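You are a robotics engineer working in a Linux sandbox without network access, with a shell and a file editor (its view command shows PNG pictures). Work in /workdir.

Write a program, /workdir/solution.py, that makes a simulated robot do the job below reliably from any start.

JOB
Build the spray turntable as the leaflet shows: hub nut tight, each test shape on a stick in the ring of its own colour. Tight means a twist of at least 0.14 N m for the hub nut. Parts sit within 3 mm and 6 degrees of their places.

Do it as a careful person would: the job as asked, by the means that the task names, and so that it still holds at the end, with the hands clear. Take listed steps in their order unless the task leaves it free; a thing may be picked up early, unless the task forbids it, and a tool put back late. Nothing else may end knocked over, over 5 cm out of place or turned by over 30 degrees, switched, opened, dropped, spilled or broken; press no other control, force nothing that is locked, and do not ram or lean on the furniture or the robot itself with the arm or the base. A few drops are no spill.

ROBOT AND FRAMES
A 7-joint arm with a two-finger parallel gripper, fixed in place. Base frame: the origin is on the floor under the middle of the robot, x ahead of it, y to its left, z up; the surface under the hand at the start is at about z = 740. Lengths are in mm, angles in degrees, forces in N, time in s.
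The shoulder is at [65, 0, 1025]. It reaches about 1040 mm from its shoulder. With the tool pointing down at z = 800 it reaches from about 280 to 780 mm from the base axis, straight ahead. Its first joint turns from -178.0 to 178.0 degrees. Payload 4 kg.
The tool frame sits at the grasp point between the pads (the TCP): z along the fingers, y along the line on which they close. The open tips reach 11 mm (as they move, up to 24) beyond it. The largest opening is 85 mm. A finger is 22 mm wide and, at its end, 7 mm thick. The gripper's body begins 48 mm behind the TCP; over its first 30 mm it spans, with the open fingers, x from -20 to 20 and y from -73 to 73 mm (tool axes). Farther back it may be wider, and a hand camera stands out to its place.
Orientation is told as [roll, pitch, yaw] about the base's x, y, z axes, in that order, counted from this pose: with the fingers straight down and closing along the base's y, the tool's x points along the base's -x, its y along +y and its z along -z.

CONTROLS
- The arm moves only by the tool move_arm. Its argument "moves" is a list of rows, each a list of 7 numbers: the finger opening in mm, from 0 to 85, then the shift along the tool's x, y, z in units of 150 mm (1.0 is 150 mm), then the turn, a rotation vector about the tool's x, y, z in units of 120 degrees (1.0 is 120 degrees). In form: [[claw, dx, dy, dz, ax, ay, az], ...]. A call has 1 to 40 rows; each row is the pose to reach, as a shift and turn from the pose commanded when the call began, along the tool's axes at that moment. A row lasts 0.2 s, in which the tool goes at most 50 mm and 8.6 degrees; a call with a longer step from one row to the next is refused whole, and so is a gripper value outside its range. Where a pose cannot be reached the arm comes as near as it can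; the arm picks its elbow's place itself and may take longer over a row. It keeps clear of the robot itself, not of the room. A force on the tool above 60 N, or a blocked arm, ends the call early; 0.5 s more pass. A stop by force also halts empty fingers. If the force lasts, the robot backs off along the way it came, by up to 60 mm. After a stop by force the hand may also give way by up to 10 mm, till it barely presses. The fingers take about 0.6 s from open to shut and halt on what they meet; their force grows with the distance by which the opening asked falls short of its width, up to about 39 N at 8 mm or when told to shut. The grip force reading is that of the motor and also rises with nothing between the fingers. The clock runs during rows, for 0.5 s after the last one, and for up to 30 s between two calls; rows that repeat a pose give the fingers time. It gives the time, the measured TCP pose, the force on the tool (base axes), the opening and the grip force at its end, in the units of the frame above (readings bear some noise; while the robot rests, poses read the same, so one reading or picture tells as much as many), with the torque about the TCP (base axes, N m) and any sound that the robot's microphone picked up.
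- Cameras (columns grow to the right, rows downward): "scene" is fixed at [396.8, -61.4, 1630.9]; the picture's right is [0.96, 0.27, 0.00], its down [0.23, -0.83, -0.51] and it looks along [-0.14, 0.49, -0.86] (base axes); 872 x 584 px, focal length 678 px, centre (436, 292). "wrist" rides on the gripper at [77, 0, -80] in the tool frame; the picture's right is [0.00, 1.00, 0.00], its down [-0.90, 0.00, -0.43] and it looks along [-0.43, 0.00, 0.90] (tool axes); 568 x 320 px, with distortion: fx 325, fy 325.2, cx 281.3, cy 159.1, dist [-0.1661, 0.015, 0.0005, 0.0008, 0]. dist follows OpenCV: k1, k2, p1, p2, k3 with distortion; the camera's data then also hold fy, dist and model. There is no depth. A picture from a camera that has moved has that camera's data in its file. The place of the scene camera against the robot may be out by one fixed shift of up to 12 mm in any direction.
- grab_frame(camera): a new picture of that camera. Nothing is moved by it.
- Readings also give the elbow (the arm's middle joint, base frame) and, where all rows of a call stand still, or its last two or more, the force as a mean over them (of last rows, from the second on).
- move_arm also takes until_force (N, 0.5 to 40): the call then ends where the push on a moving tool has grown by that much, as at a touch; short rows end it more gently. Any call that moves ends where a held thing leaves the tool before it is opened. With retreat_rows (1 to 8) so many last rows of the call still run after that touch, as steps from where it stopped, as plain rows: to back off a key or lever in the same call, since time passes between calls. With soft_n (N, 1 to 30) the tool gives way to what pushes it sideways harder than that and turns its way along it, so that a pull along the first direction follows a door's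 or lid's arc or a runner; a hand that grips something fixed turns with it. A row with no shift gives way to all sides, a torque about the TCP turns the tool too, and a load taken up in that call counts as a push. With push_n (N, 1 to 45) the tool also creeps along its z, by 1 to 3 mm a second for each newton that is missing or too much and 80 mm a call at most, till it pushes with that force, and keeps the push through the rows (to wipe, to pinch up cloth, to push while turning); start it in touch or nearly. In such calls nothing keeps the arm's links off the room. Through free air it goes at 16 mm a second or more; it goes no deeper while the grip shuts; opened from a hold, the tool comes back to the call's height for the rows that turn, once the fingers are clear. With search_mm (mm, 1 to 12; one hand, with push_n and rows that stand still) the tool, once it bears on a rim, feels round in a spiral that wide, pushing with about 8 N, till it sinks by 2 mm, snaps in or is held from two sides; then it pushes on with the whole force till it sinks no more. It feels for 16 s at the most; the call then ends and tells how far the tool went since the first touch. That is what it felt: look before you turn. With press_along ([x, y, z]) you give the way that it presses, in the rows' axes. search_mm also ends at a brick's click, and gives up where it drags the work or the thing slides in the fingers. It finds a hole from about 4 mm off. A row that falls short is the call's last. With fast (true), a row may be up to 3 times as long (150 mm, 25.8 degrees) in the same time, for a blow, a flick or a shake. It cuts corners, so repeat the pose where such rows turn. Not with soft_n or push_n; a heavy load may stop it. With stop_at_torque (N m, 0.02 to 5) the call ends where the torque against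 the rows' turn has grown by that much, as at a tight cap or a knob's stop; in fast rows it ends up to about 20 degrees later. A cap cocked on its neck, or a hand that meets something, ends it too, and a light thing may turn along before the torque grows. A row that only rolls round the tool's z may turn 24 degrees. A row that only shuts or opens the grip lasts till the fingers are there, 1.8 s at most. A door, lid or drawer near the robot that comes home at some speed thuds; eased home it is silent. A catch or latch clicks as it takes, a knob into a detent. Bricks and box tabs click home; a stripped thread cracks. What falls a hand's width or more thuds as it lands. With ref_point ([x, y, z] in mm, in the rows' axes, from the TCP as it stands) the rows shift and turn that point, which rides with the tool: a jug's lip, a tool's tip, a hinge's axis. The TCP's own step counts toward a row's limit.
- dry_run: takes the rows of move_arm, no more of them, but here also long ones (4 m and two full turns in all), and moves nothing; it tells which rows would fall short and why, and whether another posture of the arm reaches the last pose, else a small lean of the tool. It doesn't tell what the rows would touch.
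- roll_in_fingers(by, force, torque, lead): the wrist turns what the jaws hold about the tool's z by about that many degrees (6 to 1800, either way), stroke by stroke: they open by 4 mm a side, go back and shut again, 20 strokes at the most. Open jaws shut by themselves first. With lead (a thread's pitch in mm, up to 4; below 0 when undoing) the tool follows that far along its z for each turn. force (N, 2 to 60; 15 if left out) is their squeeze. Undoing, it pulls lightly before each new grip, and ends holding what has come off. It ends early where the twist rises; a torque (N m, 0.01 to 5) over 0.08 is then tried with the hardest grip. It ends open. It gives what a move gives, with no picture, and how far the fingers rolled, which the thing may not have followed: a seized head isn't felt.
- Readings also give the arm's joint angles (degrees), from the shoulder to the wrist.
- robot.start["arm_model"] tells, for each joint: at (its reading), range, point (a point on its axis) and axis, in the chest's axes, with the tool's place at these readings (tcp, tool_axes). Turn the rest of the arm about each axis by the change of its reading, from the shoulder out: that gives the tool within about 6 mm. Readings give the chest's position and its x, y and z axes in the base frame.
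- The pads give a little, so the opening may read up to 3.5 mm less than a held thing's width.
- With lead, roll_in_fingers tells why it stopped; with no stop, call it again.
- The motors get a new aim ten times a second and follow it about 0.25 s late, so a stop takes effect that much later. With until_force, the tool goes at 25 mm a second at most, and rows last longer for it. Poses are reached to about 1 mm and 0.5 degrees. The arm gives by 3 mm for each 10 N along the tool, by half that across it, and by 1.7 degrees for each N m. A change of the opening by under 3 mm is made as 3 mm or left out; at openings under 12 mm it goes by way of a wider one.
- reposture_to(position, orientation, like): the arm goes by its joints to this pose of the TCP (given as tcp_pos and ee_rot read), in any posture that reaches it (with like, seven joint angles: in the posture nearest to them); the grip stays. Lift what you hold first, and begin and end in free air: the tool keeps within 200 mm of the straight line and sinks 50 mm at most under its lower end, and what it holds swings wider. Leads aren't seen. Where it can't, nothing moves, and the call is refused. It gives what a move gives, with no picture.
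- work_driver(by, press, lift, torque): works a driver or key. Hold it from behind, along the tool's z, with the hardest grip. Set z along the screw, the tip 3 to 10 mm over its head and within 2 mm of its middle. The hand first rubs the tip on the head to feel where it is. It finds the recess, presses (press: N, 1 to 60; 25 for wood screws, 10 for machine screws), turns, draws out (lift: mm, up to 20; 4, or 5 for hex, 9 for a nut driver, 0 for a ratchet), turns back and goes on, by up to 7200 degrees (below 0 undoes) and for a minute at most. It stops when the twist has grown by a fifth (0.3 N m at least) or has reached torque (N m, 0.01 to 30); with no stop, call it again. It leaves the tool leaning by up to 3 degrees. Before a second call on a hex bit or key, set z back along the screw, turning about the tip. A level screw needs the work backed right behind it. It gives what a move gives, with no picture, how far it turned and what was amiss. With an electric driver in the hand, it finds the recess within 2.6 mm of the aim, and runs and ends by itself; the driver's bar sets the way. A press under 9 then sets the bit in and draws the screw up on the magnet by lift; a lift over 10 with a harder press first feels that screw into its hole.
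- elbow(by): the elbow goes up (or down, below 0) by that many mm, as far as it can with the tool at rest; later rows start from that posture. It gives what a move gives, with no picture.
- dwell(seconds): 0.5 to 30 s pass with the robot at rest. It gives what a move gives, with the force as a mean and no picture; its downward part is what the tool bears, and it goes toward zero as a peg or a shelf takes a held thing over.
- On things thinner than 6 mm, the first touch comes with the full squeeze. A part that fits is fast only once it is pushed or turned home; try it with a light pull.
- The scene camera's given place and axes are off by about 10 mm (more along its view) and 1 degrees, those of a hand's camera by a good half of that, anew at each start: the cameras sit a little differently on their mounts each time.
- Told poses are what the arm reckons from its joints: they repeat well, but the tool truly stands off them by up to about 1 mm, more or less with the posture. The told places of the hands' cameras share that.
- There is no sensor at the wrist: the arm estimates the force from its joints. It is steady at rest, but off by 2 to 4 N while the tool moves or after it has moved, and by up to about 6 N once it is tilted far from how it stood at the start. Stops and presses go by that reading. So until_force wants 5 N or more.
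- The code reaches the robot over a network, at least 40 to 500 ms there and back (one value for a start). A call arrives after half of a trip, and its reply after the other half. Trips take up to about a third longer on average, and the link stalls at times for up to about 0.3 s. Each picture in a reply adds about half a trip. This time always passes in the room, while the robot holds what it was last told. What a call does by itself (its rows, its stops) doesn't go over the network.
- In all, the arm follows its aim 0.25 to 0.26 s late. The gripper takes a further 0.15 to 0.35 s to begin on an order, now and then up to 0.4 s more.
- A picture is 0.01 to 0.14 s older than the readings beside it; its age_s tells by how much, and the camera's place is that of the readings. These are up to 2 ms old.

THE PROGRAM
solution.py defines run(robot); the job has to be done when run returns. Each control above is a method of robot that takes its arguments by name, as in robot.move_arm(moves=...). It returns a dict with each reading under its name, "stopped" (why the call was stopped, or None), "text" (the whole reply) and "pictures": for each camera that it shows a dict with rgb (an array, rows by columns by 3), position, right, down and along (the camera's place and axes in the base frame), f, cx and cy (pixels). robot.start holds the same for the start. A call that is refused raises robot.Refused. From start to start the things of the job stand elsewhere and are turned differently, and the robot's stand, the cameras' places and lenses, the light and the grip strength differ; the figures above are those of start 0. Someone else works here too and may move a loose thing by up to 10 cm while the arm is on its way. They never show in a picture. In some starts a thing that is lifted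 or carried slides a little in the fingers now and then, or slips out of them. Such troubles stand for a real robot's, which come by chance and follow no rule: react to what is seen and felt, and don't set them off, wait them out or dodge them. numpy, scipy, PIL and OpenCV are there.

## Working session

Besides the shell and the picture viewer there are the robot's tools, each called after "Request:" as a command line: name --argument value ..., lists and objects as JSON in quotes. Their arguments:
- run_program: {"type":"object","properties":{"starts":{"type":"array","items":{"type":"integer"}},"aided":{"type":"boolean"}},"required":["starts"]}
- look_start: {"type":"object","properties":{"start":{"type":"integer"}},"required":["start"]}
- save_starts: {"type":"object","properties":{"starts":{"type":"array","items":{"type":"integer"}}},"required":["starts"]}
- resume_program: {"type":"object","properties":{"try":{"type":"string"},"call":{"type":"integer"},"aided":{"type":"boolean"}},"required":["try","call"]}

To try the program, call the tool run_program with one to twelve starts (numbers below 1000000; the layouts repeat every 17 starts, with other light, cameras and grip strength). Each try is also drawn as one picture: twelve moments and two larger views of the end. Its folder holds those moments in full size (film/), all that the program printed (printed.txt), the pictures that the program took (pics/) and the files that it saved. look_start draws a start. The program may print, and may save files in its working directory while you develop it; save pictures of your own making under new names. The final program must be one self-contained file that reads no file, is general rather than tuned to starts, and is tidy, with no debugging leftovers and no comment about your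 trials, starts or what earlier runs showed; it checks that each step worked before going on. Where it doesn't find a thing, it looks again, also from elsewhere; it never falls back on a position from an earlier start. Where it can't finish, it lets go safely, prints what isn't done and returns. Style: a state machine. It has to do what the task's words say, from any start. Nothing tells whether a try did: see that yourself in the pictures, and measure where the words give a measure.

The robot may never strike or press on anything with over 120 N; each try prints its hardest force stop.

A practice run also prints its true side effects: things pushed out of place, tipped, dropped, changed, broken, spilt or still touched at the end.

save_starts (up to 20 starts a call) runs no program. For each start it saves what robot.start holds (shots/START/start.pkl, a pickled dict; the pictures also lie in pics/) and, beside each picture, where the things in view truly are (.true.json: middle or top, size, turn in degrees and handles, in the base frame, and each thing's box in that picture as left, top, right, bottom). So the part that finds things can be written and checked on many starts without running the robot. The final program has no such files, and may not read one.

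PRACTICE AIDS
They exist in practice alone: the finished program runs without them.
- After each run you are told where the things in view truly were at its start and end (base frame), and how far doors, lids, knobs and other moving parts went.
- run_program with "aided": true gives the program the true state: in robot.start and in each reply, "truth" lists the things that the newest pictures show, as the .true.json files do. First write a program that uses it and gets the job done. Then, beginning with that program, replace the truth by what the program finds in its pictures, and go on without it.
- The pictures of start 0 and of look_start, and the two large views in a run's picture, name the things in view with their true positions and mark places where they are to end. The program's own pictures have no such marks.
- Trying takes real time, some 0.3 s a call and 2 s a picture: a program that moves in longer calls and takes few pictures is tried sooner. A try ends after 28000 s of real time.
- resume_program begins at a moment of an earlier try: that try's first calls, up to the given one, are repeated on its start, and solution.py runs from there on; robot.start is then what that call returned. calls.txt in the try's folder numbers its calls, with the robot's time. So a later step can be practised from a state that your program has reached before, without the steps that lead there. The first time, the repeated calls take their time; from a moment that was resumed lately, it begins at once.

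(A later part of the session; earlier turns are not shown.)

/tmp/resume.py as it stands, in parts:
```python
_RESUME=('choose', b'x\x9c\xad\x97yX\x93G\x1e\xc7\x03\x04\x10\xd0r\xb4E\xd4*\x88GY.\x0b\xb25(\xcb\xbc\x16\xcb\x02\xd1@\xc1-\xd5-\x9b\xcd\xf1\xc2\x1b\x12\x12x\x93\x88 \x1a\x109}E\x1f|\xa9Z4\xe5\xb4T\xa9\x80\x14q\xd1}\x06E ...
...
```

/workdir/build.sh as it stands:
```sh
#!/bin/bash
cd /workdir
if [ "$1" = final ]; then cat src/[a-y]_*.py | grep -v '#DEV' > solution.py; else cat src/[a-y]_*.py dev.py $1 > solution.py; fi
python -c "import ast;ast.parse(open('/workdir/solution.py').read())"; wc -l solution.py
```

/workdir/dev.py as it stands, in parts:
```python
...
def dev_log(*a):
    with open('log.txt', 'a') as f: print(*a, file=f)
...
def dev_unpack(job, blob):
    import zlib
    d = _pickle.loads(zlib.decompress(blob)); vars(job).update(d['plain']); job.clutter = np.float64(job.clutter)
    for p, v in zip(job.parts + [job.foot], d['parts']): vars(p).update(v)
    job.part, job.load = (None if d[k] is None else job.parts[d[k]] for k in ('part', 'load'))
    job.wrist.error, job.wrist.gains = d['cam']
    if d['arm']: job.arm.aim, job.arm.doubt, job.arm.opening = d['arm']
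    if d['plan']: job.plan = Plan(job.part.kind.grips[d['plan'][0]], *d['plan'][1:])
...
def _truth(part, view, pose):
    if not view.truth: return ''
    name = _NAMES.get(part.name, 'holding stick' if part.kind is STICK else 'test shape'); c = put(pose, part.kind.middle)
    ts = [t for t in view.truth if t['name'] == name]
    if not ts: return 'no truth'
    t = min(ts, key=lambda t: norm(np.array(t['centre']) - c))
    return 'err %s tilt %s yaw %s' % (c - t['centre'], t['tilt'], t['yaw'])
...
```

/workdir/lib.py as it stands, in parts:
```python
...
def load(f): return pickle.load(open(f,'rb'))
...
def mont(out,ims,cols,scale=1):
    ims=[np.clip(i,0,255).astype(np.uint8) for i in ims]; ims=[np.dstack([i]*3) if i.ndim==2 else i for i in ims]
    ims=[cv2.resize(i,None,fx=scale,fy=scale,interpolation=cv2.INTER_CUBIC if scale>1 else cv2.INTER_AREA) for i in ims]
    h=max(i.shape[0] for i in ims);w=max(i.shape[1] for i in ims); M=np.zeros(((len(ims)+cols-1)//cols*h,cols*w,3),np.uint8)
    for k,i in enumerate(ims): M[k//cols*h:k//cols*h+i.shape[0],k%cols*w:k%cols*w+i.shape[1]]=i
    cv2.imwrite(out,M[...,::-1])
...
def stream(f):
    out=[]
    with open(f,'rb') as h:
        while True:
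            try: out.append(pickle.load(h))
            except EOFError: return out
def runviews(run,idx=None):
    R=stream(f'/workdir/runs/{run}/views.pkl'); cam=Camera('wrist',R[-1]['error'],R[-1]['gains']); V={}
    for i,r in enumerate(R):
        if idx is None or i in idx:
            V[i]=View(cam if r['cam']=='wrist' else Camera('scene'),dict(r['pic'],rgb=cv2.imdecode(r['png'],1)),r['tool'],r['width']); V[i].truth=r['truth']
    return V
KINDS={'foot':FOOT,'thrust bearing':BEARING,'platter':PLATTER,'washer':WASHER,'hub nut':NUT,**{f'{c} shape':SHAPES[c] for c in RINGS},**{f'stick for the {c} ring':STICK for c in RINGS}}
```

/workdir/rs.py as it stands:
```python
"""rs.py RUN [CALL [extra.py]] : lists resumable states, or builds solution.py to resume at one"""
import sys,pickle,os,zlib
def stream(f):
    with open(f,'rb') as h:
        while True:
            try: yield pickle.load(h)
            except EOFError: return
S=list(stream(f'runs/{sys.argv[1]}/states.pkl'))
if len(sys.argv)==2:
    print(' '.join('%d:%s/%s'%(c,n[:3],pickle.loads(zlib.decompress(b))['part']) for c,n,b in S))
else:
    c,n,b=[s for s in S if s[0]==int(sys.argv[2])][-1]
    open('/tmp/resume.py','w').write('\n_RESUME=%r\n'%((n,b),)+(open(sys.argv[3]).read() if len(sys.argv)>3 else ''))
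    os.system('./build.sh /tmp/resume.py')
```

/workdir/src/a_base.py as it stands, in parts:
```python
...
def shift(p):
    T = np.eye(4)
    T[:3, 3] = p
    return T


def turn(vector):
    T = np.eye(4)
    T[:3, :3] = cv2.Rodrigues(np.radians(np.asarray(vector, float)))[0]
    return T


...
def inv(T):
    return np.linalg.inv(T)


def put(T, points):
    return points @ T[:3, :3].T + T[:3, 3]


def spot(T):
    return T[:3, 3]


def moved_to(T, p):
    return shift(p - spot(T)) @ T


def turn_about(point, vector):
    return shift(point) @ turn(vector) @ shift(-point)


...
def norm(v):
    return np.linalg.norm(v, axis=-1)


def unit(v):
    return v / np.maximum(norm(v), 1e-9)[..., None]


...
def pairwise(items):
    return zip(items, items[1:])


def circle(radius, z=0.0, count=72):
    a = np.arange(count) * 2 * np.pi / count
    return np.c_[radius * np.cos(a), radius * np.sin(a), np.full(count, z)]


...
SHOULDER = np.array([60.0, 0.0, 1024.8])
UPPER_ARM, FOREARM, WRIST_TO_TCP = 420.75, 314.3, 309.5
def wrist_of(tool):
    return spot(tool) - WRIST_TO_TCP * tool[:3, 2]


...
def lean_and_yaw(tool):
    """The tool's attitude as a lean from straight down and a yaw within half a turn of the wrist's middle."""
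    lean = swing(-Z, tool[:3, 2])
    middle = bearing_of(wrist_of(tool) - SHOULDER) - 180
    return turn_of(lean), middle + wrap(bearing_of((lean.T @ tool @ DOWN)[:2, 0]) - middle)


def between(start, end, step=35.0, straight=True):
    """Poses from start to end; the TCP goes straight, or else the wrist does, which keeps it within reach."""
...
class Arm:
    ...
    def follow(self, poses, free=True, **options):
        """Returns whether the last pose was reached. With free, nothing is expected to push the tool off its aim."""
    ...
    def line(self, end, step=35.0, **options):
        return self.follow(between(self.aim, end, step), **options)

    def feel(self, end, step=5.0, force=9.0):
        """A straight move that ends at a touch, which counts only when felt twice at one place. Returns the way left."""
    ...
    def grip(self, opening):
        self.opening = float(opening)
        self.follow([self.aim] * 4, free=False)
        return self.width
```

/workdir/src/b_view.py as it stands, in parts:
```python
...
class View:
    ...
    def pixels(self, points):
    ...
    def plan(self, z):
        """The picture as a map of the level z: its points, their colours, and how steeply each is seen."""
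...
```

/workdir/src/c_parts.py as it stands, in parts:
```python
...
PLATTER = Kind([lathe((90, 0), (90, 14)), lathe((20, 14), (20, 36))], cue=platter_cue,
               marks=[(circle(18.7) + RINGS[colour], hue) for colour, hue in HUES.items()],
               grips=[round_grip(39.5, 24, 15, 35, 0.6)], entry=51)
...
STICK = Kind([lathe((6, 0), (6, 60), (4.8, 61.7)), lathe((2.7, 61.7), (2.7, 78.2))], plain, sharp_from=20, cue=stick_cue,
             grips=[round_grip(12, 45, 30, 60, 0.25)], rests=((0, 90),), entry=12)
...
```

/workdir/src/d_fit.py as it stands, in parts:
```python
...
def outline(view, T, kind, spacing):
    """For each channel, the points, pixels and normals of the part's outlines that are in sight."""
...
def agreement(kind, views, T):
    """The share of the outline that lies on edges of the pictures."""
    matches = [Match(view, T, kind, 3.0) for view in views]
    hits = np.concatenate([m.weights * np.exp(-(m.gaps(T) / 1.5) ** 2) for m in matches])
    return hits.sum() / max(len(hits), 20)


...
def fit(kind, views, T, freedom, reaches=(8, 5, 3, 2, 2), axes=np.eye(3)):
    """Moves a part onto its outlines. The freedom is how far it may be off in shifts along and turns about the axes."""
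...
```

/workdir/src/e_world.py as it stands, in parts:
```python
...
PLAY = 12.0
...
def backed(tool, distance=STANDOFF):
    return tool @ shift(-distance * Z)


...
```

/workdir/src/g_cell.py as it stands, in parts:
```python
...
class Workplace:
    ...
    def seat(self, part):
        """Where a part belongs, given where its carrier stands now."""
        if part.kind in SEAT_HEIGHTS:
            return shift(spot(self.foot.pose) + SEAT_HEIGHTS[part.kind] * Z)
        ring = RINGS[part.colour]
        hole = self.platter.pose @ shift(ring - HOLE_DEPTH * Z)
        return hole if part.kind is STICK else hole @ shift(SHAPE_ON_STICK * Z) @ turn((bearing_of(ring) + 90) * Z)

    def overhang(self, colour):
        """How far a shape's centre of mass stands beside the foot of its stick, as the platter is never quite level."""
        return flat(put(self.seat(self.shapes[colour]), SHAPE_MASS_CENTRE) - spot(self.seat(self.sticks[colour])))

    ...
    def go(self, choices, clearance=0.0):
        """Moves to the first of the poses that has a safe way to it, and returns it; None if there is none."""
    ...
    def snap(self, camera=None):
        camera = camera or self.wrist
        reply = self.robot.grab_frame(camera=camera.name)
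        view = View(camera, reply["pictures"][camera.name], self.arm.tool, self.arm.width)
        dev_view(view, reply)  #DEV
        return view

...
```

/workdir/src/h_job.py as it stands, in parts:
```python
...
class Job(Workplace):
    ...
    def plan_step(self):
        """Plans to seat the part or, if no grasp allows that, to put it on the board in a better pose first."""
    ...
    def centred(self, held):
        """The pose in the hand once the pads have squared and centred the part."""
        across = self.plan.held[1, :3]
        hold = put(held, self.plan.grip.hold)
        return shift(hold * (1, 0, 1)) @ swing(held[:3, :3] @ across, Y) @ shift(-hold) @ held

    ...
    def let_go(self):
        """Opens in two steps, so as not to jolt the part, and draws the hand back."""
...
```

```bash
cd /workdir && grep -v 'plan seat' runs/027_start9/log.txt | cut -c1-330
```

```text
poses 0
   shape [-3.7 -1.   0.5] [-0.9 -5.4  0.2] stick foot [ 1.2 -0.5 -0. ] top [-0.1  0.5 -0. ] [('test ', [278.0, 438.0, 862.0], 6), ('holdi', [282.0, 438.0, 818.0], 5)]
TRIAL 0.6 0 -0.4 0 force [0.8, -0.7, 0.7] off [ 0.1 -0.2  0. ]
   shape [-0.8 -0.6 -0.2] [-1.5 -1.9  0.3] stick foot [ 1.2 -0.5 -0. ] top [-0.1  0.5 -0. ] [('test ', [282.0, 438.0, 862.0], 2), ('holdi', [283.0, 438.0, 817.0], 2)]
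TRIAL 0 0 -0.4 0 force [-0.3, -1.3, 0.0] off [0.1 0.  0.1]
   shape [-1.  -0.6 -0.1] [-1.7 -2.3  0.6] stick foot [ 1.2 -0.5 -0. ] top [-0.1  0.5 -0. ] [('test ', [281.0, 438.0, 862.0], 3), ('holdi', [283.0, 438.0, 817.0], 3)]
TRIAL -0.6 0 -0.4 0 force [0.0, 1.0, -0.5] off [ 0.3  0.1 -0. ]
   shape [-1.3 -0.6  0. ] [-1.7 -1.4  0.6] stick foot [ 1.2 -0.5 -0. ] top [-0.1  0.5 -0. ] [('test ', [281.0, 438.0, 862.0], 3), ('holdi', [283.0, 438.0, 817.0], 3)]
TRIAL -1.2 0 -0.4 0 force [0.9, 0.7, 0.1] off [ 0.3  0.2 -0.1]
   shape [-1.5 -0.7 -0.1] [-1.7 -1.2  0.9] stick foot [ 1.2 -0.5 -0. ] top [-0.1  0.5 -0. ] [('test ', [280.0, 438.0, 862.0], 3), ('holdi', [282.0, 438.0, 817.0], 3)]
TRIAL 0.6 2 -0.4 0 force [-0.2, -0.7, 1.7] off [ 0.2  0.  -0. ]
   shape [-1.2 -2.1 -2.6] [-1.3  2.4  3. ] stick foot [ 1.2 -0.5 -0. ] top [-0.1  0.5 -0. ] [('test ', [270.0, 437.0, 861.0], 15), ('holdi', [278.0, 438.0, 817.0], 10)]
TRIAL 0 2 -0.4 0 force [-0.2, 0.1, 0.3] off [ 0.3 -0.2  0.2]
   shape [-8.5 -0.3  0.1] [  2.2 -14.8  -0.9] stick foot [ 1.2 -0.5 -0. ] top [-0.1  0.5 -0. ] [('test ', [272.0, 438.0, 861.0], 16), ('holdi', [281.0, 438.0, 818.0], 11)]
TRIAL -0.6 2 -0.4 0 force [1.5, 0.4, 1.0] off [-0.1  0.2 -0.1]
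   shape [-2.2 -1.2  0.1] [-0.6 -9.4  0.7] stick foot [ 1.2 -0.5 -0. ] top [-0.1  0.5 -0. ] [('test ', [279.0, 437.0, 862.0], 10), ('holdi', [284.0, 438.0, 817.0], 5)]
TRIAL -1.2 2 -0.4 0 force [0.4, 0.2, 1.1] off [ 0.4  0.2 -0. ]
   shape [-0.3 -0.8  0.1] [-2.5 -6.3  0.5] stick foot [ 1.2 -0.5 -0. ] top [-0.1  0.5 -0. ] [('test ', [281.0, 438.0, 862.0], 7), ('holdi', [285.0, 438.0, 817.0], 4)]
TRIAL 0 0 -1.2 0 force [-0.1, 0.0, 2.5] off [ 0.1  0.2 -0. ]
   shape [ 0.6 -1.2  0. ] [-0.6 -4.5  0.4] stick foot [ 1.2 -0.5 -0. ] top [-0.1  0.5 -0. ] [('test ', [282.0, 437.0, 862.0], 5), ('holdi', [285.0, 438.0, 817.0], 3)]
TRIAL 0 2 -1.2 0 force [1.2, -1.8, 3.8] off [ 0.   0.6 -0.1]
   shape [-0.3 -1.  -0.4] [-0.6 -4.9  0.7] stick foot [ 1.2 -0.5 -0. ] top [-0.1  0.5 -0. ] [('test ', [281.0, 438.0, 862.0], 6), ('holdi', [284.0, 438.0, 817.0], 3)]
TRIAL 0 1 0.4 0 force [0.4, 0.4, 0.5] off [ 0.6 -0.   0.6]
   shape [-0.2 -0.4  0.1] [-2.5 -6.1  0.2] stick foot [ 1.2 -0.5 -0. ] top [-0.1  0.5 -0. ] [('test ', [282.0, 438.0, 862.0], 6), ('holdi', [284.0, 438.0, 817.0], 3)]
push -1.3999999999999773 [0.2, -2.0, 14.9] ow: [312.8, 158.0, 1321.9]
joints allow a turn about the tool's z of: [160.0, -290.0]
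chest position: [-0.2, -0.5, 1024.8]
chest axes: [[1.0, 0.0, 0.0001], [0.0, 1.0, 0.0003], [-0.0001, -0.0003, 1.0]]
TRIAL 0 0 0 15 force [0.2, -2.0, 14.9] off [ 0.1  1.1 -1.1]
   shape [-5.2 -2.7  0.2] [-0.2 -8.   0.7] stick foot [ 1.2 -0.5 -0. ] top [-0.1  0.5 -0. ] [('test ', [276.0, 436.0, 862.0], 9), ('holdi', [282.0, 437.0, 817.0], 7)]
push -1.6000000000000227 [0.1, -3.5, 29.8] ow: [329.0, 151.9, 1310.1]
joints allow a turn about the tool's z of: [160.0, -290.0]
chest position: [-0.4, -0.7, 1024.8]
chest axes: [[1.0, 0.0, 0.0003], [0.0, 1.0, 0.0005], [-0.0003, -0.0005, 1.0]]
TRIAL 0 0 0 30 force [0.1, -3.5, 29.8] off [-1.2  2.4 -1.7]
   shape [-1.6 -2.8 -0.9] [3.  2.7 1.1] stick foot [ 1.2 -0.5 -0. ] top [-0.1  0.5 -0. ] [('test ', [272.0, 436.0, 861.0], 14), ('holdi', [280.0, 437.0, 817.0], 9)]
real 1422 s
```

```bash
cd /workdir && cat > /tmp/x1.py <<'E'

def _tr(view, part, job):
    c = spot(job.seat(job.sticks[part.colour]))
    return {t['name'][:4]: (t['centre'], t['tilt']) for t in (view.truth or []) if t['name'] in ('holding stick', 'test shape') and norm((np.array(t['centre']) - c)[:2]) < 25}
def trial(job, part, d, p, dz, rock=8.5):
    arm = job.arm; held = job.plan.held
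    arm.grip(34 + PLAY); arm.line(backed(part.pose @ inv(held)))
    arm.feel(part.pose @ inv(held), force=12); arm.grip(34 - 12)
    job.load, job.held = part, job.centred(inv(arm.tool) @ part.pose)
    S = job.seat(part); end = shift(Z) @ S @ inv(job.held)
    back = turn_about(spot(job.seat(job.sticks['yellow'])), rock * unit(np.cross(job.overhang('yellow'), Z)))
    fin = S @ shift(d * X + 11.6 * Z) @ turn(-p * Y) @ shift(-11.6 * Z) @ inv(job.held)
    arm.follow([T for leg in pairwise([arm.aim, end, back @ end, shift(Z) @ fin]) for T in between(*leg, 1.5)] + [shift(k * Z) @ fin for k in (1, 0.5, dz, dz)], free=False)
    job.let_go()
    t = _tr(job.snap(), part, job)
    dev_log('TRIAL', d, p, dz, t)
    if t['test'][1] <= 3:
        part.pose = moved_to(S, spot(S) - 0.5 * S[:3, 0]); return True
    c, tilt = t['test']
    T = S @ turn(-(tilt - 2.3) * Y); part.pose = shift(np.array(c) - put(T, part.kind.middle)) @ T
    return False
def experiment(job):
    part = job.part = job.shapes['yellow']; arm = job.arm
    job.plan_step(); job.go([backed(part.pose @ inv(job.plan.held))])
    ok = False
    for d, p, dz in TRIALS:
        for _ in range(3):
            if ok: break
            dev_log('  (reset)'); ok = trial(job, part, 0, -0.5, -0.4)
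        ok = trial(job, part, d, p, dz)
TRIALS = [(d, p, -0.4) for p in (-1, -2.5, 0, 1, -4) for d in (-1.6, -0.8, 0, 0.8, 1.6)] + [(d, -1, dz) for dz in (-1.5, 0.6) for d in (-0.8, 0, 0.8)]
def dev_resume(job, state):
    dev_unpack(job, _RESUME[1]); experiment(job); return None
E
python rs.py 026_start9 476 /tmp/x1.py
```

```text
1608 solution.py
```

Request:
resume_program --try "026_start9" --call 476 --aided true

```text
start 9: the program ran to its end; ended at 2481 s after 601 calls; force stops 0; side effects: none; picture: runs/028_start9/film.png
truly, at the start (base frame, mm): thrust bearing middle [255.0, 366.0, 752.0], turned 149.0 degrees; platter middle [144.0, 712.0, 764.0], turned 138.0 degrees; washer middle [32.0, 576.0, 755.0], turned -45.0 degrees; holding stick middle [478.0, 425.0, 785.0], turned -45.0 degrees; test shape middle [634.0, 364.0, 763.0], turned -52.0 degrees; holding stick middle [517.0, 386.0, 785.0], turned -45.0 degrees; test shape middle [453.0, 489.0, 763.0], turned 29.0 degrees; holding stick middle [555.0, 347.0, 785.0], turned -45.0 degrees; test shape middle [402.0, 389.0, 763.0], turned -28.0 degrees; holding stick middle [594.0, 308.0, 785.0], turned -45.0 degrees; test shape middle [580.0, 110.0, 754.0], turned -169.0 degrees; hub nut middle [-100.0, 640.0, 754.0], turned 158.0 degrees; ink middle [695.0, 207.0, 777.0], turned -45.0 degrees; thinner middle [748.0, 161.0, 777.0], turned -45.0 degrees
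truly, at the end (base frame, mm): platter middle [288.0, 500.0, 793.0], turned -50.0 degrees; washer middle [287.0, 501.0, 814.0], turned -119.0 degrees; holding stick middle [348.0, 495.0, 820.0], turned -32.0 degrees; test shape middle [223.0, 506.0, 860.0], turned -96.0 degrees; holding stick middle [292.0, 562.0, 818.0], turned -27.0 degrees; test shape middle [275.0, 438.0, 862.0], turned -3.0 degrees; holding stick middle [225.0, 506.0, 815.0], turned -5.0 degrees; test shape middle [346.0, 495.0, 864.0], turned 83.0 degrees; holding stick middle [280.0, 438.0, 817.0], turned -5.0 degrees; test shape middle [290.0, 562.0, 862.0], turned 174.0 degrees; hub nut middle [288.0, 500.0, 824.0], turned 106.0 degrees; turntable foot middle [288.0, 500.0, 786.0], turned -53.0 degrees; turntable board middle [281.0, 494.0, 750.0], turned -45.0 degrees; turntable leaflet middle [575.0, 677.0, 873.0], turned -47.0 degrees
Not done: yellow shape
```

```bash
cd /workdir && grep -v 'plan seat' runs/028_start9/log.txt | cut -c1-130 | tr -d "'()[]{}" | sed 's/\.0,//g'
```

```text
  reset
TRIAL 0 -0.5 -0.4 test: 282 438 862 2, hold: 283 438 817 2
TRIAL -1.6 -1 -0.4 test: 280 438 862 6, hold: 283 438 817 3
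  reset
TRIAL 0 -0.5 -0.4 test: 282 438 862 2, hold: 283 438 817 2
TRIAL -0.8 -1 -0.4 test: 280 438 862 7, hold: 283 438 817 3
  reset
TRIAL 0 -0.5 -0.4 test: 281 438 862 2, hold: 283 438 817 2
TRIAL 0 -1 -0.4 test: 281 438 862 3, hold: 283 438 817 3
TRIAL 0.8 -1 -0.4 test: 281 438 862 3, hold: 283 438 817 3
TRIAL 1.6 -1 -0.4 test: 279 438 862 6, hold: 282 438 817 4
  reset
TRIAL 0 -0.5 -0.4 test: 281 438 862 3, hold: 283 438 817 3
TRIAL -1.6 -2.5 -0.4 test: 278 439 862 7, hold: 282 438 817 4
  reset
TRIAL 0 -0.5 -0.4 test: 280 438 862 3, hold: 282 438 817 3
TRIAL -0.8 -2.5 -0.4 test: 279 439 862 5, hold: 282 438 817 3
  reset
TRIAL 0 -0.5 -0.4 test: 280 438 862 3, hold: 282 438 817 3
TRIAL 0 -2.5 -0.4 test: 280 438 862 3, hold: 282 438 817 3
TRIAL 0.8 -2.5 -0.4 test: 280 438 862 3, hold: 281 438 817 3
TRIAL 1.6 -2.5 -0.4 test: 279 438 862 3, hold: 281 438 817 3
TRIAL -1.6 0 -0.4 test: 278 438 862 7, hold: 281 438 817 3
  reset
TRIAL 0 -0.5 -0.4 test: 276 439 862 9, hold: 280 439 817 4
  reset
TRIAL 0 -0.5 -0.4 test: 278 438 862 4, hold: 281 438 817 4
  reset
TRIAL 0 -0.5 -0.4 test: 278 438 862 4, hold: 281 438 817 4
TRIAL -0.8 0 -0.4 test: 280 438 862 3, hold: 282 439 817 3
TRIAL 0 0 -0.4 test: 279 439 862 3, hold: 281 438 817 3
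TRIAL 0.8 0 -0.4 test: 279 438 862 3, hold: 281 439 817 3
TRIAL 1.6 0 -0.4 test: 278 438 862 7, hold: 281 438 817 3
  reset
TRIAL 0 -0.5 -0.4 test: 276 438 862 9, hold: 280 438 817 4
  reset
TRIAL 0 -0.5 -0.4 test: 280 438 862 3, hold: 282 439 817 2
TRIAL -1.6 1 -0.4 test: 278 439 862 8, hold: 281 438 817 3
  reset
TRIAL 0 -0.5 -0.4 test: 278 439 862 4, hold: 281 439 817 4
  reset
TRIAL 0 -0.5 -0.4 test: 278 438 862 4, hold: 281 438 817 4
  reset
TRIAL 0 -0.5 -0.4 test: 278 438 862 4, hold: 281 438 817 4
TRIAL -0.8 1 -0.4 test: 279 438 862 6, hold: 282 438 817 3
  reset
TRIAL 0 -0.5 -0.4 test: 280 438 862 3, hold: 282 438 817 3
TRIAL 0 1 -0.4 test: 280 438 862 2, hold: 282 438 817 2
TRIAL 0.8 1 -0.4 test: 278 438 862 8, hold: 281 438 817 3
  reset
TRIAL 0 -0.5 -0.4 test: 280 438 862 3, hold: 281 439 817 3
TRIAL 1.6 1 -0.4 test: 276 438 862 9, hold: 280 438 817 4
  reset
TRIAL 0 -0.5 -0.4 test: 277 438 862 6, hold: 280 438 817 4
  reset
TRIAL 0 -0.5 -0.4 test: 278 438 862 4, hold: 281 438 817 4
  reset
TRIAL 0 -0.5 -0.4 test: 278 438 862 4, hold: 281 438 817 4
TRIAL -1.6 -4 -0.4 test: 279 438 862 3, hold: 281 438 817 3
TRIAL -0.8 -4 -0.4 test: 277 439 862 7, hold: 280 439 817 3
  reset
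TRIAL 0 -0.5 -0.4 test: 276 439 862 8, hold: 280 439 817 5
  reset
TRIAL 0 -0.5 -0.4 test: 277 438 862 6, hold: 281 438 817 4
  reset
TRIAL 0 -0.5 -0.4 test: 277 438 862 8, hold: 281 438 817 4
TRIAL 0 -4 -0.4 test: 278 439 862 4, hold: 281 439 817 4
  reset
TRIAL 0 -0.5 -0.4 test: 280 438 862 3, hold: 281 439 817 3
TRIAL 0.8 -4 -0.4 test: 278 439 862 3, hold: 281 439 817 3
TRIAL 1.6 -4 -0.4 test: 279 438 862 2, hold: 281 439 817 2
TRIAL -0.8 -1 -1.5 test: 279 439 862 3, hold: 280 439 817 3
TRIAL 0 -1 -1.5 test: 279 439 862 2, hold: 280 439 817 2
TRIAL 0.8 -1 -1.5 test: 279 439 862 2, hold: 280 439 817 2
TRIAL -0.8 -1 0.6 test: 277 438 862 6, hold: 279 439 817 3
  reset
TRIAL 0 -0.5 -0.4 test: 273 438 862 10, hold: 278 438 817 5
  reset
TRIAL 0 -0.5 -0.4 test: 274 438 862 10, hold: 279 439 817 5
  reset
TRIAL 0 -0.5 -0.4 test: 275 438 862 7, hold: 279 438 817 5
TRIAL 0 -1 0.6 test: 274 438 862 10, hold: 279 439 817 5
  reset
TRIAL 0 -0.5 -0.4 test: 275 438 862 7, hold: 279 438 817 5
  reset
TRIAL 0 -0.5 -0.4 test: 276 438 862 8, hold: 280 438 817 4
  reset
TRIAL 0 -0.5 -0.4 test: 275 438 862 9, hold: 280 438 817 5
TRIAL 0.8 -1 0.6 test: 275 438 862 8, hold: 280 438 817 5
real 1309 s
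```

```bash
cd /workdir && cat > /tmp/q.py <<'E'
exec(open('/workdir/lib.py').read())
def upper(tool):
    w = wrist_of(tool) - SHOULDER
    b = np.arccos((w @ w - UPPER_ARM ** 2 - FOREARM ** 2) / (2 * UPPER_ARM * FOREARM))
    return np.degrees(np.arctan2(norm(w[:2]), w[2]) - np.arctan2(FOREARM * np.sin(b), UPPER_ARM + FOREARM * np.cos(b)))
for s in (0,1,2,6,9,11):
    R=stream(f'/workdir/runs/026_start{s}/views.pkl'); u=np.array([upper(r['tool']) for r in R])
    print(s, np.round(u[:15]), 'min', u.min().round(), 'rest', np.sort(u[15:])[:8].round())
    if s==1: print(np.round(u[15:]), [ (spot(r['tool']).round(), lean_and_yaw(r['tool'])[0].round()) for r in R[20:28]])
E
python /tmp/q.py; python -c "
import pickle; s=pickle.load(open('/workdir/shots/0/start.pkl','rb')); print(s.keys()); print(s['arm_model']['joints'] if 'joints' in s['arm_model'] else s['arm_model'])" | cut -c1-1500
```

```text
0 [19.  8. 41. 39. 41. 41. 39. 51. 34. 16. 17. -3. -5. 20. 41.] min -5.0 rest [13. 13. 16. 16. 16. 16. 16. 16.]
1 [ 15.  18.  48.  44.  47.  47.  44.  58.  45.  20.  12. -10.   3.  25.  44.] min -10.0 rest [-9.  3.  4.  5. 12. 12. 14. 20.]
[33. 30. 36. 40. 44. 58. 45. 20. 14. -9.  3. 12. 12. 24.  5.  4.] [(array([ -80.,  802., 1011.]), array([ 34., -18.,   0.])), (array([  94.,  703., 1031.]), array([ 18., -18.,   0.])), (array([ 277.,  519., 1031.]), array([ 18., -18.,   0.])), (array([ 461.,  335., 1032.]), array([ 18., -18.,   0.])), (array([ 342.,  215., 1032.]), array([ 18., -18.,   0.])), (array([ 157.,  399., 1031.]), array([ 18., -18.,   0.])), (array([  61.,  512., 1009.]), array([31., -2.,  0.])), (array([ 312.,  468., 1019.]), array([ 28., -24.,   0.]))]
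2 [17. 24. 58. 51. 53. 52. 51. 60. 50. 28. 25.  3.  8. 32. 53.] min 3.0 rest [21. 21. 23. 27. 28. 29. 29. 29.]
6 [19. 25. 64. 54. 55. 55. 54. 55. 46. 34. 42. 21. 12. 24. 56.] min 5.0 rest [5. 5. 5. 6. 7. 7. 7. 7.]
9 [13. 10. 43. 41. 43. 43. 41. 50. 35. 19. 22.  3. -2. 19. 57.] min -2.0 rest [16. 16. 16. 16. 16. 16. 16. 16.]
11 [ 26.  20.  45.  42.  44.  44.  41.  57.  43.  17.   8. -16.   1.  31.  56.] min -16.0 rest [-11.   2.  12.  15.  15.  15.  18.  18.]
dict_keys(['stopped', 'text', 't', 'tcp_pos', 'ee_rot', 'wrist_force', 'torque', 'width', 'grasp_force', 'joint angles', 'elbow', 'chest position', 'chest axes', 'pictures', 'arm_model'])
{'at': [94.38, 18.89, -3.24, 92.71, 1.15, 68.38, 82.15], 'range': [[-175.0, 175.0], [-126.0, 126.0], [-175.0, 175.0], [2.0, 145.0], [-175.0, 175.0], [-117.0, 117.0], [-175.0, 175.0]], 'point': [[60.0, 0.0, -128.4], [65.4, 0.4, 0.0], [66.5, 68.8, 199.1], [55.0, 135.9, 398.2], [22.2, 327.1, 321.7], [8.5, 424.6, 282.8], [8.4, 424.8, 115.3]], 'axis': [[0.0, 0.0, 1.0], [-0.9971, -0.0764, 0.0], [0.0247, -0.3228, -0.9462], [-0.9914, -0.1296, 0.0183], [0.1272, -0.9213, 0.3676], [-0.9906, -0.1369, -0.0005], [-0.0003, -0.001, 1.0]], 'slides': [False, False, False, False, False, False, False], 'tcp': [8.4, 424.9, -26.7], 'tool_axes': [[-1.0, -0.0004, -0.0003], [-0.0004, 1.0, 0.001], [0.0003, 0.001, -1.0]]}
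```

```bash
cd /workdir && cat sv.py; cat > /tmp/q.py <<'E'
exec(open('/workdir/lib.py').read())
V=runviews('026_start6',[91,92,93,110,111,112]); W=runviews('026_start1',[20,21,22,26,27,28,29])
ims=[v.rgb[40:280,130:430] for v in V.values()]+[W[k].rgb[40:280,130:430] for k in (21,28)]
mont('v/a.png',ims,4,1.1)
E
python /tmp/q.py
```

```text
"""sv.py run i j k.. : shows views with the outlines fitted in them"""
from lib import *
import os
run=sys.argv[1]; idx=[]
for a in sys.argv[2:]:
    idx+=list(range(int(a.split('-')[0]),int(a.split('-')[-1])+1))
V=runviews(run,idx); F=stream(f'runs/{run}/fits.pkl') if os.path.exists(f'runs/{run}/fits.pkl') else []; ims=[]
for i in idx:
    v=V[i]; im=np.clip(v.rgb,0,255).astype(np.uint8).copy()
    for what,name,ii,T in F:
        if i in ii and what!='held':
            for ch,pts,px,n in outline(v,T,KINDS[name],5):
                for p in np.int32(np.round(px)): cv2.circle(im,tuple(p),1,(255,0,255),-1)
    cv2.putText(im,str(i),(5,22),0,0.7,(255,255,0),2); ims.append(im)
mont('v/a.png',ims,min(len(ims),2 if len(ims)<5 else 3),1 if len(ims)<5 else 0.75)
```

View /workdir/v/a.png

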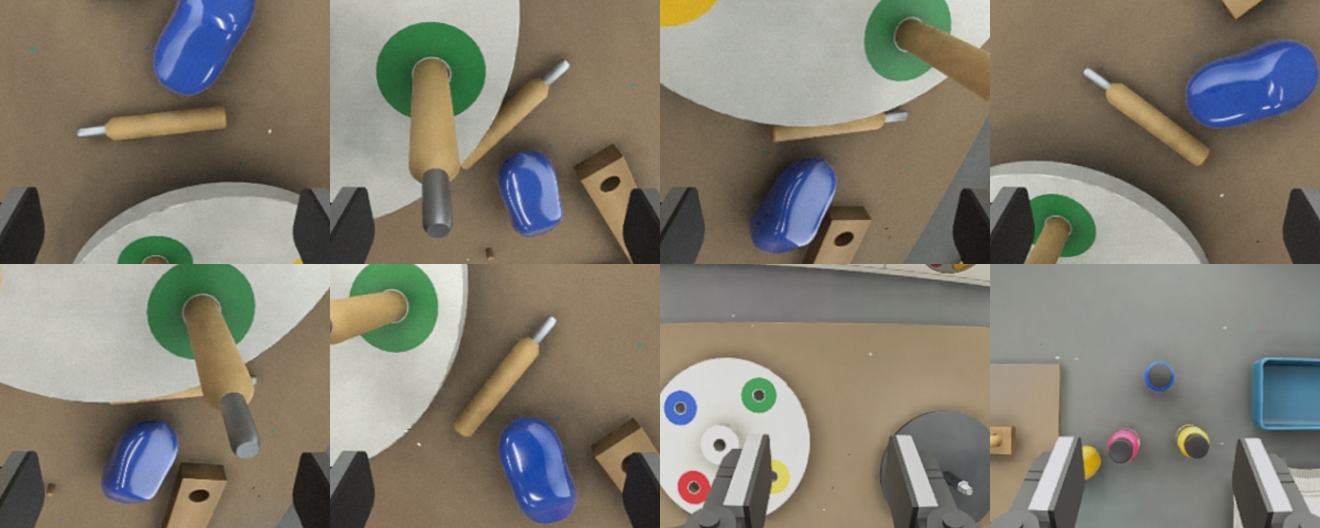

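```bash
cd /workdir && for s in 0 2 11 9 6; do echo == $s; grep -E 'CARRY|  hand|insert|carrier' runs/026_start$s/log.txt | sed 's/ag .*err/err/; s/tilt.*//; s/(view.*//' | awk '/CARRY/{n=$3" "$4" "$6; next} /hand/{a=b; b=$0; next} /carrier/{c=$2; next} /insert/{sub(/  hand/,"",a); sub(/  hand/,"",b); split(a,x,"err"); print n,"|",x[1],"|",b,"|",c,$6,$7}' | cut -c1-170; done 2>&1 | head -70
```

```text
== 0
thrust bearing  |  [-0.3 -0.2 -0.3] [-0.  -0.9  0. ]  |  [ 0.2 -0.1 -0.7] [-0.1 -0.4 -0. ] err [0.3 1.1 1. ]  | 0.98 0.0 [0.0,
platter   |  [-0.2 -0.1 -0.2] [-0.1  0.3 -0.2]  |  [-0.3 -0.2 -0.2] [-0.1  0.4 -0.6] err [-0.2  0.7  0.5]  | 0.00 0.0 [1.2,
washer   |  [-0.4 -0.1 -0.7] [ 0.  -1.1  0. ]  |  [ 1.3 -0.1 -2.8] [-0.1  0.8  0. ] err [0.1 1.4 0.2]  | 0.88 0.0 [1.5,
hub nut  |  [-0.3 -0.1  0.2] [ 0.  -2.1  0. ]  |  [-0.4 -0.1  0.4] [ 0.  -1.7  0. ] err [0.1 0.  0.4]  | 0.96 0.0 [0.6,
stick for green |  [ 4.  -0.1 -5.1] [-0.2 -4.2 -0. ]  |  [ 1.  -0.1 -4.4] [ -0.  -11.1  -0. ] err [ 0.1 -0.1 -0.9]  | 0.89 0.0 [-0.7,
stick for blue |  [ 4.  -0.1 -4.6] [-0.2 -3.9 -0. ]  |  [-3.1 -0.3  1.8] [-0.5 -4.3 -0. ] err [ 0.5 -0.3 -0.4]  | 0.99 0.0 [0.1,
stick for red |  [ 4.3 -0.1 -4.9] [-0.2 -3.8 -0. ]  |  [ 4.  -0.1 -5.1] [-0.1 -5.2 -0. ] err [-0.2 -0.2 -0.4]  | 0.91 0.0 [-0.8,
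stick for yellow |  [ 2.6 -0.1 -4.4] [-0.1 -6.  -0. ]  |  [ 3.4 -0.  -4.7] [-0.  -4.6 -0. ] err [ 0.1  0.1 -1. ]  | 0.88 0.0 [1.3,
green shape  |  [-1.4 -0.2  2. ] [ 0.1 -2.1 -0.1]  |  [-0.7 -0.2  0.8] [-0.  -0.9  0.2] err [-0.1  0.3 -0.8]  | 0.96 0.0 [0.2,
blue shape  |  [-0.8  0.   1.3] [-0.  -1.3  0.2]  |  [-0.4 -0.1  0.6] [ 0.  -0.7 -0.1] err [-0.3 -0.2 -0.4]  | 0.87 0.0 [0.3,
red shape  |  [ 0.  -0.1  0.4] [-0.  -0.4  0. ]  |  [-0.2 -0.1  0.7] [ 0.  -0.5  0.1] err [-0.1 -0.1 -0.3]  | 0.98 0.0 [0.4,
yellow shape  |  [-0.2 -0.1  0.4] [ 0.   0.2 -0. ]  |  [-0.4 -0.3  0.7] [ 0.1 -0.1  0.1] err [0.5 0.5 0.8]  | 0.77 0.0 [0.3,
== 2
thrust bearing  |  [-1.8  0.1  1.2] [ 0.  -0.3  0. ]  |  [-1.6 -0.3  1.5] [-0.  -4.3 -0. ] err [ 0.6 -0.4 -0.1]  | 0.96 0.0 [-0.6,
platter   |  [ 0.1 -0.2  0.3] [-0.2  0.1 -0.6]  |  [ 0.  -0.1  0.3] [-0.   0.2 -0.8] err [ 0.2 -0.5  0.3]  | 0.00 0.0 [-0.4,
washer   |  [ 0.9  0.1 -0.9] [ 0.  -0.8  0. ]  |  [ 2.7 -0.2 -3. ] [0.1 0.9 0. ] err [-0.  -0.1  0.2]  | 0.86 0.0 [0.9,
hub nut  |  [ 0.4 -0.1 -0.7] [ 0.1 -0.2  0. ]  |  [ 0.2 -0.1 -0.4] [0.1 0.3 0. ] err [ 0.3 -0.6 -0.9]  | 0.92 0.0 [-2.4,
hub nut  |  [ 1.9 -0.4 -1.3] [ 0.  -5.7  0. ]  |  [ 1.7 -0.4 -1. ] [ 0.  -4.5 -0. ] err [-0.1 -0.9 -0.6]  | 0.08 0.0 [-3.7,
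stick for green |  [ 1.6 -0.  -3.2] [-0.  -5.6 -0. ]  |  [ 1.9 -0.  -3.6] [-0.1 -6.  -0. ] err [ 0.1 -0.7 -0.7]  | 0.91 0.0 [-0.8,
stick for blue |  [ 2.  -0.  -3.5] [-0.  -5.6  0. ]  |  [ 1.9 -0.  -3.2] [-0.  -5.2  0. ] err [ 0.5 -0.6 -0.3]  | 0.96 0.0 [-0.5,
stick for red |  [ 1.8 -0.  -3.3] [-0.  -5.7 -0. ]  |  [ 2.  -0.  -3.6] [-0.1 -6.  -0. ] err [ 0.5 -0.2 -0.7]  | 0.94 0.0 [-0.6,
stick for yellow |  [ 1.9  0.  -3.2] [-0.  -5.2  0. ]  |  [ 1.9 -0.  -3.3] [-0.  -5.7 -0. ] err [ 0.5 -0.1 -0.7]  | 0.93 0.0 [-0.6,
green shape  |  [-0.9  0.   1.2] [ 0.  -0.9 -0.2]  |  [-0.9  0.1  0.6] [-0.  -1.5  0.1] err [-0.3 -0.6 -0.7]  | 0.94 0.0 [-0.5,
blue shape  |  [-1.2  0.1  2.6] [-0.   1.4 -0.1]  |  [-1.  -0.   1.1] [-0.  -0.2  0.3] err [ 0.   0.3 -0.6]  | 0.90 0.0 [0.2,
red shape  |  [-0.3  0.   0.1] [-0.  -0.6 -0.1]  |  [-0.7  0.   0.3] [ 0.  -0.7  0.1] err [ 0.6 -0.6 -1.2]  | 0.88 0.0 [0.9,
yellow shape  |  [-0.   0.   0.2] [ 0.  -0.3  0.2]  |  [-0.2  0.1  0.3] [ 0.  -0.5  0. ] err [-0.3 -0.  -0.7]  | 0.92 0.0 [-2.0,
== 11
thrust bearing  |  [-0.9  0.2  1.2] [ 0.1 -0.6 -0. ]  |  [ 0.2  0.1 -0.2] [ 0.1 -0.  -0. ] err [-0.1  0.  -0.2]  | 0.99 0.0 [-0.3,
platter   |  [-0.2 -0.  -0.2] [-0.3  0.5 -0.1]  |  [-0.2 -0.  -0.2] [-0.3  0.5  0. ] err [0.6 0.  0.2]  | 0.00 0.0 [0.8,
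washer   |  [ 1.  -0.1 -1.4] [ 0.1 -0.2  0. ]  |  [ 1.2 -0.2 -1.1] [ 0.  -3.6  0. ] err [ 0.6 -0.2  0.3]  | 0.96 0.0 [-0.7,
hub nut  |  [-0.1 -0.  -0.3] [ 0.  -0.7  0. ]  |  [-0.2 -0.  -0.2] [ 0.  -0.3  0. ] err [ 0.2 -0.6 -0.4]  | 0.88 0.0 [-0.5,
stick for green |  [-2.1 -0.1 -0.6] [-0.1 -3.5 -0. ]  |  [-2.4 -0.1 -0.5] [-0.1 -3.8 -0. ] err [-0.3  0.  -0.3]  | 0.96 0.0 [0.7,
stick for blue |  [-2.6 -0.1 -0.8] [-0.1 -4.6 -0. ]  |  [-0.6 -0.1 -0.2] [-0.1 -0.7 -0. ] err [ 0.6  0.2 -0.8]  | 0.88 0.0 [0.4,
stick for red |  [-0.9 -0.1  0.3] [-0.1  0.3  0. ]  |  [-0.9 -0.1  0.5] [-0.1  0.4  0. ] err [-0.4  0.3 -0.1]  | 0.91 0.0 [0.0,
stick for yellow |  [-0.6 -0.2  0.8] [-0.3  1.9  0. ]  |  [ 0.5 -0.1  0.1] [-0.2  2.3 -0. ] err [ 0.2 -0.3 -0.5]  | 0.90 0.0 [0.2,
green shape  |  [-0.8  0.1  1.1] [-0.1 -0.9 -0.1]  |  [-0.8  0.1  1.1] [-0.1 -1.2 -0. ] err [-0.1  0.1 -0.4]  | 0.94 0.0 [-0.3,
blue shape  |  [-0.6  0.   0.8] [-0.  -0.7 -0.3]  |  [-0.5  0.   0.7] [-0.1 -0.3  0.2] err [ 0.8  0.2 -0.9]  | 0.96 0.0 [0.5,
red shape  |  [ 0.1 -0.  -0.6] [-0.   0.7 -0. ]  |  [-0.3 -0.  -0.1] [-0.1  0.1  0. ] err [ 0.3  0.3 -1. ]  | 0.91 0.0 [0.5,
yellow shape  |  [ 0.1 -0.  -0.5] [-0.   0.5 -0. ]  |  [-0.2 -0.1  0.2] [ 0.  -0.4 -0.1] err [-0.4  0.5 -1. ]  | 0.96 0.0 [0.5,
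== 9
thrust bearing  |  [ 0.4 -0.2 -0.5] [-0.  -0.7  0. ]  |  [ 0.6 -0.1 -0.8] [-0.2 -0.3 -0. ] err [-0.2 -0.6  0.7]  | 0.96 0.0 [0.4,
platter   |  [ 0.  -0.2 -0.3] [ 0.   0.4 -0.1]  |  [ 0.  -0.2 -0.3] [ 0.1  0.5 -0.2] err [ 0.3 -0.6 -0.3]  | 0.00 0.0 [-2.2,
washer   |  [-0.2 -0.2 -0.4] [ 0.1 -1.5  0. ]  |  [-1.  -0.3 -0.3] [ 0.2  1.7 -0. ] err [ 0.9 -0.4  0.4]  | 0.95 0.0 [1.7,
hub nut  |  [ 0.  -0.2  0.1] [ 0.1 -0.7  0. ]  |  [ 0.  -0.2 -0.5] [ 0.   2.8 -0. ] err [-0.1 -0.7  0.6]  | 0.96 0.0 [0.6,
stick for green |  [ 4.5 -0.1 -5.7] [-0.1 -2.  -0. ]  |  [ 0.4 -0.  -4.3] [  0.  -10.9   0. ] err [ 0.  -0.7 -0.5]  | 0.88 0.0 [2.1,
stick for blue |  [ 0.1 -0.  -6.5] [ -0. -10.  -0.]  |  [-1.6 -0.3  0.1] [-0.5 -2.3 -0. ] err [ 0.  -0.7 -4.5]  | 0.98 0.0 [-0.4,
stick for red |  [ 3.7  0.  -4.7] [ 0.1 -1.7 -0. ]  |  [-0.2  0.  -3.5] [  0.1 -10.8   0. ] err [ 0.6 -0.6 -0.5]  | 0.95 0.0 [0.7,
stick for yellow |  [ 3.8 -0.1 -4.5] [-0.2 -1.8 -0. ]  |  [ 2.8 -0.1 -6.6] [-0.1 -3.9 -0. ] err [ 0.3 -1.  -0.5]  | 0.94 0.0 [1.4,
green shape  |  [-1.5 -0.4  2.6] [ 0.1 -2.7 -0.2]  |  [-0.9 -0.2  1. ] [ 0.  -0.5  0.2] err [ 0.7 -0.5 -0.3]  | 0.97 0.0 [0.3,
blue shape  |  [-1.2 -0.2  1.8] [ 0.1 -2.   0. ]  |  [-1.2 -0.3  1.5] [ 0.1 -1.6 -0.2] err [ 0.  -0.2 -0.3]  | 0.92 0.0 [-0.7,
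red shape  |  [-0.7 -0.1  1.1] [ 0.  -1.1  0.1]  |  [-0.6 -0.1  0.8] [ 0.1 -0.7  0.2] err [ 0.3 -0.1 -0.3]  | 0.97 0.0 [0.1,
yellow shape  |  [-0.1 -0.2 -0.1] [0.1 0.3 0. ]  |  [-0.2 -0.2 -0. ] [ 0.1  0.1 -0.1] err [-0.1 -0.1 -0.2]  | 0.93 0.0 [-0.1,
== 6
thrust bearing  |  [ 0.3 -0.1 -0.7] [-0.2 -0.3 -0. ]  |  [ 0.1 -0.1 -0.3] [-0.1 -0.6 -0. ] err [ 0.3 -0.3  0.4]  | 0.98 0.0 [-0.3,
platter   |  [-0.4 -0.3  0.1] [-0.6  0.3 -0.3]  |  [-0.5 -0.3  0.1] [-0.5  0.7 -0.5] err [-0.1 -0.1  0.5]  | 0.00 0.0 [-2.2,
washer   |  [-0.5 -0.   0.3] [-0.1 -1.9 -0. ]  |  [-1.7 -0.   1. ] [-0.1  0.5  0. ] err [-0.5  0.1  0.5]  | 0.93 0.0 [-1.5,
hub nut  |  [-0.  -0.1 -0.2] [0.  0.3 0. ]  |  [ 3.4 -0.1 -6.9] [ 0. -5. -0.] err [ 0.2 -0.6  0.6]  | 0.88 0.0 [-1.3,
stick for green |  [ 3.6 -0.2 -4.5] [-0.4 -2.1 -0. ]  |  [ 4.1 -0.2 -5.4] [-0.3 -2.7 -0. ] err [ 0.5 -0.3  0.2]  | 0.91 0.0 [-1.2,
stick for blue |  [ 4.  -0.2 -4.7] [-0.3 -1.7  0. ]  |  [ 3.1 -0.1 -3.8] [-0.2 -1.7  0. ] err [ 0.  -0.4 -0.4]  | 0.97 0.0 [-0.7,
stick for red |  [ 2.7 -0.2 -4.3] [-0.3 -3.  -0. ]  |  [ 3.5 -0.2 -4.3] [-0.2 -1.9 -0. ] err [-0.2 -0.6 -0.6]  | 0.94 0.0 [-0.5,
```

```bash
cd /workdir && cat > /tmp/q.py <<'E'
exec(open('/workdir/lib.py').read())
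def sag(kind, view, held):
    T = view.tool @ held
    ray = unit(put(T, kind.middle) - spot(view.pose)); y = view.tool[:3,1]; up = unit(np.cross(y, ray))
    P = fit(kind, [view], T, (6, 0.3, 0.7, 0, 0, 3*(kind is PLATTER)), (16, 10, 6, 3, 2, 2), np.c_[up, y, ray])
    return (put(P, kind.middle) - put(T, kind.middle)) @ up, agreement(kind, [view], P)
for s in (0,2,11,9,6):
    F=[f for f in stream(f'runs/026_start{s}/fits.pkl') if f[0]=='held']
    V=runviews(f'026_start{s}',[f[2][0] for f in F]); out=[]
    for a,b in zip(F,F[1:]):
        if b[2][0]==a[2][0]+1:
            r=[sag(KINDS[f[1]],V[f[2][0]],inv(V[f[2][0]].tool)@f[3]) for f in (a,b)]
            out.append('%s %.1f %+.1f (%.2f)'%(a[1][:3]+a[1][-10:-7]*(a[1][:3]=='sti'),r[0][0],r[1][0]-r[0][0],r[1][1]))
    print(s,' | '.join(out))
E
python /tmp/q.py
```

```text
0 thr -0.3 +0.0 (0.99) | pla -0.3 -0.0 (0.90) | was -0.8 -0.0 (0.83) | hub -0.2 +0.0 (0.95) | stigre -0.1 +0.1 (0.57) | sti bl 0.2 +0.1 (0.85) | stie r 0.1 +2.1 (0.64) | stiell 1.6 -1.9 (0.69) | gre 0.2 -0.1 (0.96) | gre 0.0 -0.1 (0.88) | blu 0.1 -0.1 (0.87) | red 0.2 +0.0 (0.91) | yel 0.2 -0.0 (0.86)
2 thr -0.5 +0.1 (0.76) | pla 0.2 -0.0 (0.96) | was 0.1 -0.6 (0.80) | hub -0.2 +0.0 (0.92) | hub 0.1 +0.2 (0.75) | stigre -0.0 +0.0 (0.79) | sti bl -0.1 +0.1 (0.52) | stie r -0.0 -0.0 (0.70) | stiell 0.0 -0.1 (0.61) | gre 0.0 -0.2 (0.81) | blu 0.1 -0.3 (0.83) | red -0.2 -0.1 (0.92) | yel 0.1 +0.0 (0.82)
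11 thr 0.1 +0.0 (0.92) | pla -0.2 -0.0 (0.92) | was -0.0 -0.2 (0.69) | hub -0.2 -0.0 (0.86) | hub -0.3 -0.0 (0.88) | stigre 2.7 -3.0 (0.51) | sti bl -0.3 +0.0 (0.44) | stie r -0.5 +0.1 (0.75) | stiell -0.5 +0.0 (0.79) | gre -0.0 -0.1 (0.82) | blu -0.0 +0.0 (0.84) | red -0.2 -0.1 (0.94) | yel -0.1 +0.0 (0.91)
9 thr 0.0 +0.0 (0.96) | pla -0.1 -0.0 (0.91) | was -0.4 -0.5 (0.85) | hub 0.0 -0.0 (0.77) | stigre -0.5 +2.9 (0.60) | sti bl -2.1 +2.2 (0.48) | stie r -0.1 -0.1 (0.76) | stiell 2.9 -4.7 (0.54) | gre 0.0 -0.2 (0.84) | blu -0.1 +0.1 (0.94) | blu 0.1 -0.3 (0.93) | blu -0.2 -0.1 (0.79) | red -0.1 -0.0 (0.86) | yel -0.1 -0.0 (0.82)
6 thr -0.1 +0.0 (0.98) | pla -0.4 -0.0 (0.93) | was -0.2 -0.6 (0.80) | hub -0.1 +0.0 (0.72) | stigre -0.1 -0.2 (0.60) | sti bl -0.1 +0.1 (0.84) | stie r -0.1 +2.9 (0.64)
```

```bash
cd /workdir && cat > /tmp/q.py <<'E'
exec(open('/workdir/lib.py').read())
ims=[]
for s in (9,11):
    F=[f for f in stream(f'runs/026_start{s}/fits.pkl') if f[0]=='held' and f[1].startswith('stick')][:8 if s==9 else 4]
    V=runviews(f'026_start{s}',[f[2][0] for f in F])
    for f in F:
        v=V[f[2][0]]; c=v.pixels(put(f[3],55*Z)); z=2.5; o=c-(40,70); M=np.float32([[z,0,-o[0]*z],[0,z,-o[1]*z]])
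        im=cv2.warpAffine(np.clip(v.rgb,0,255),M,(200,350),flags=cv2.INTER_CUBIC).clip(0,255).astype(np.uint8).copy()
        for ch,pts,px,n in outline(v,f[3],STICK,4):
            for p in px: cv2.circle(im,tuple(np.int32(np.round((p-o)*z))),1,(255,0,255),-1)
        ims.append(im)
mont('v/a.png',ims,6,1)
E
python /tmp/q.py
```

```text
(no output)
```

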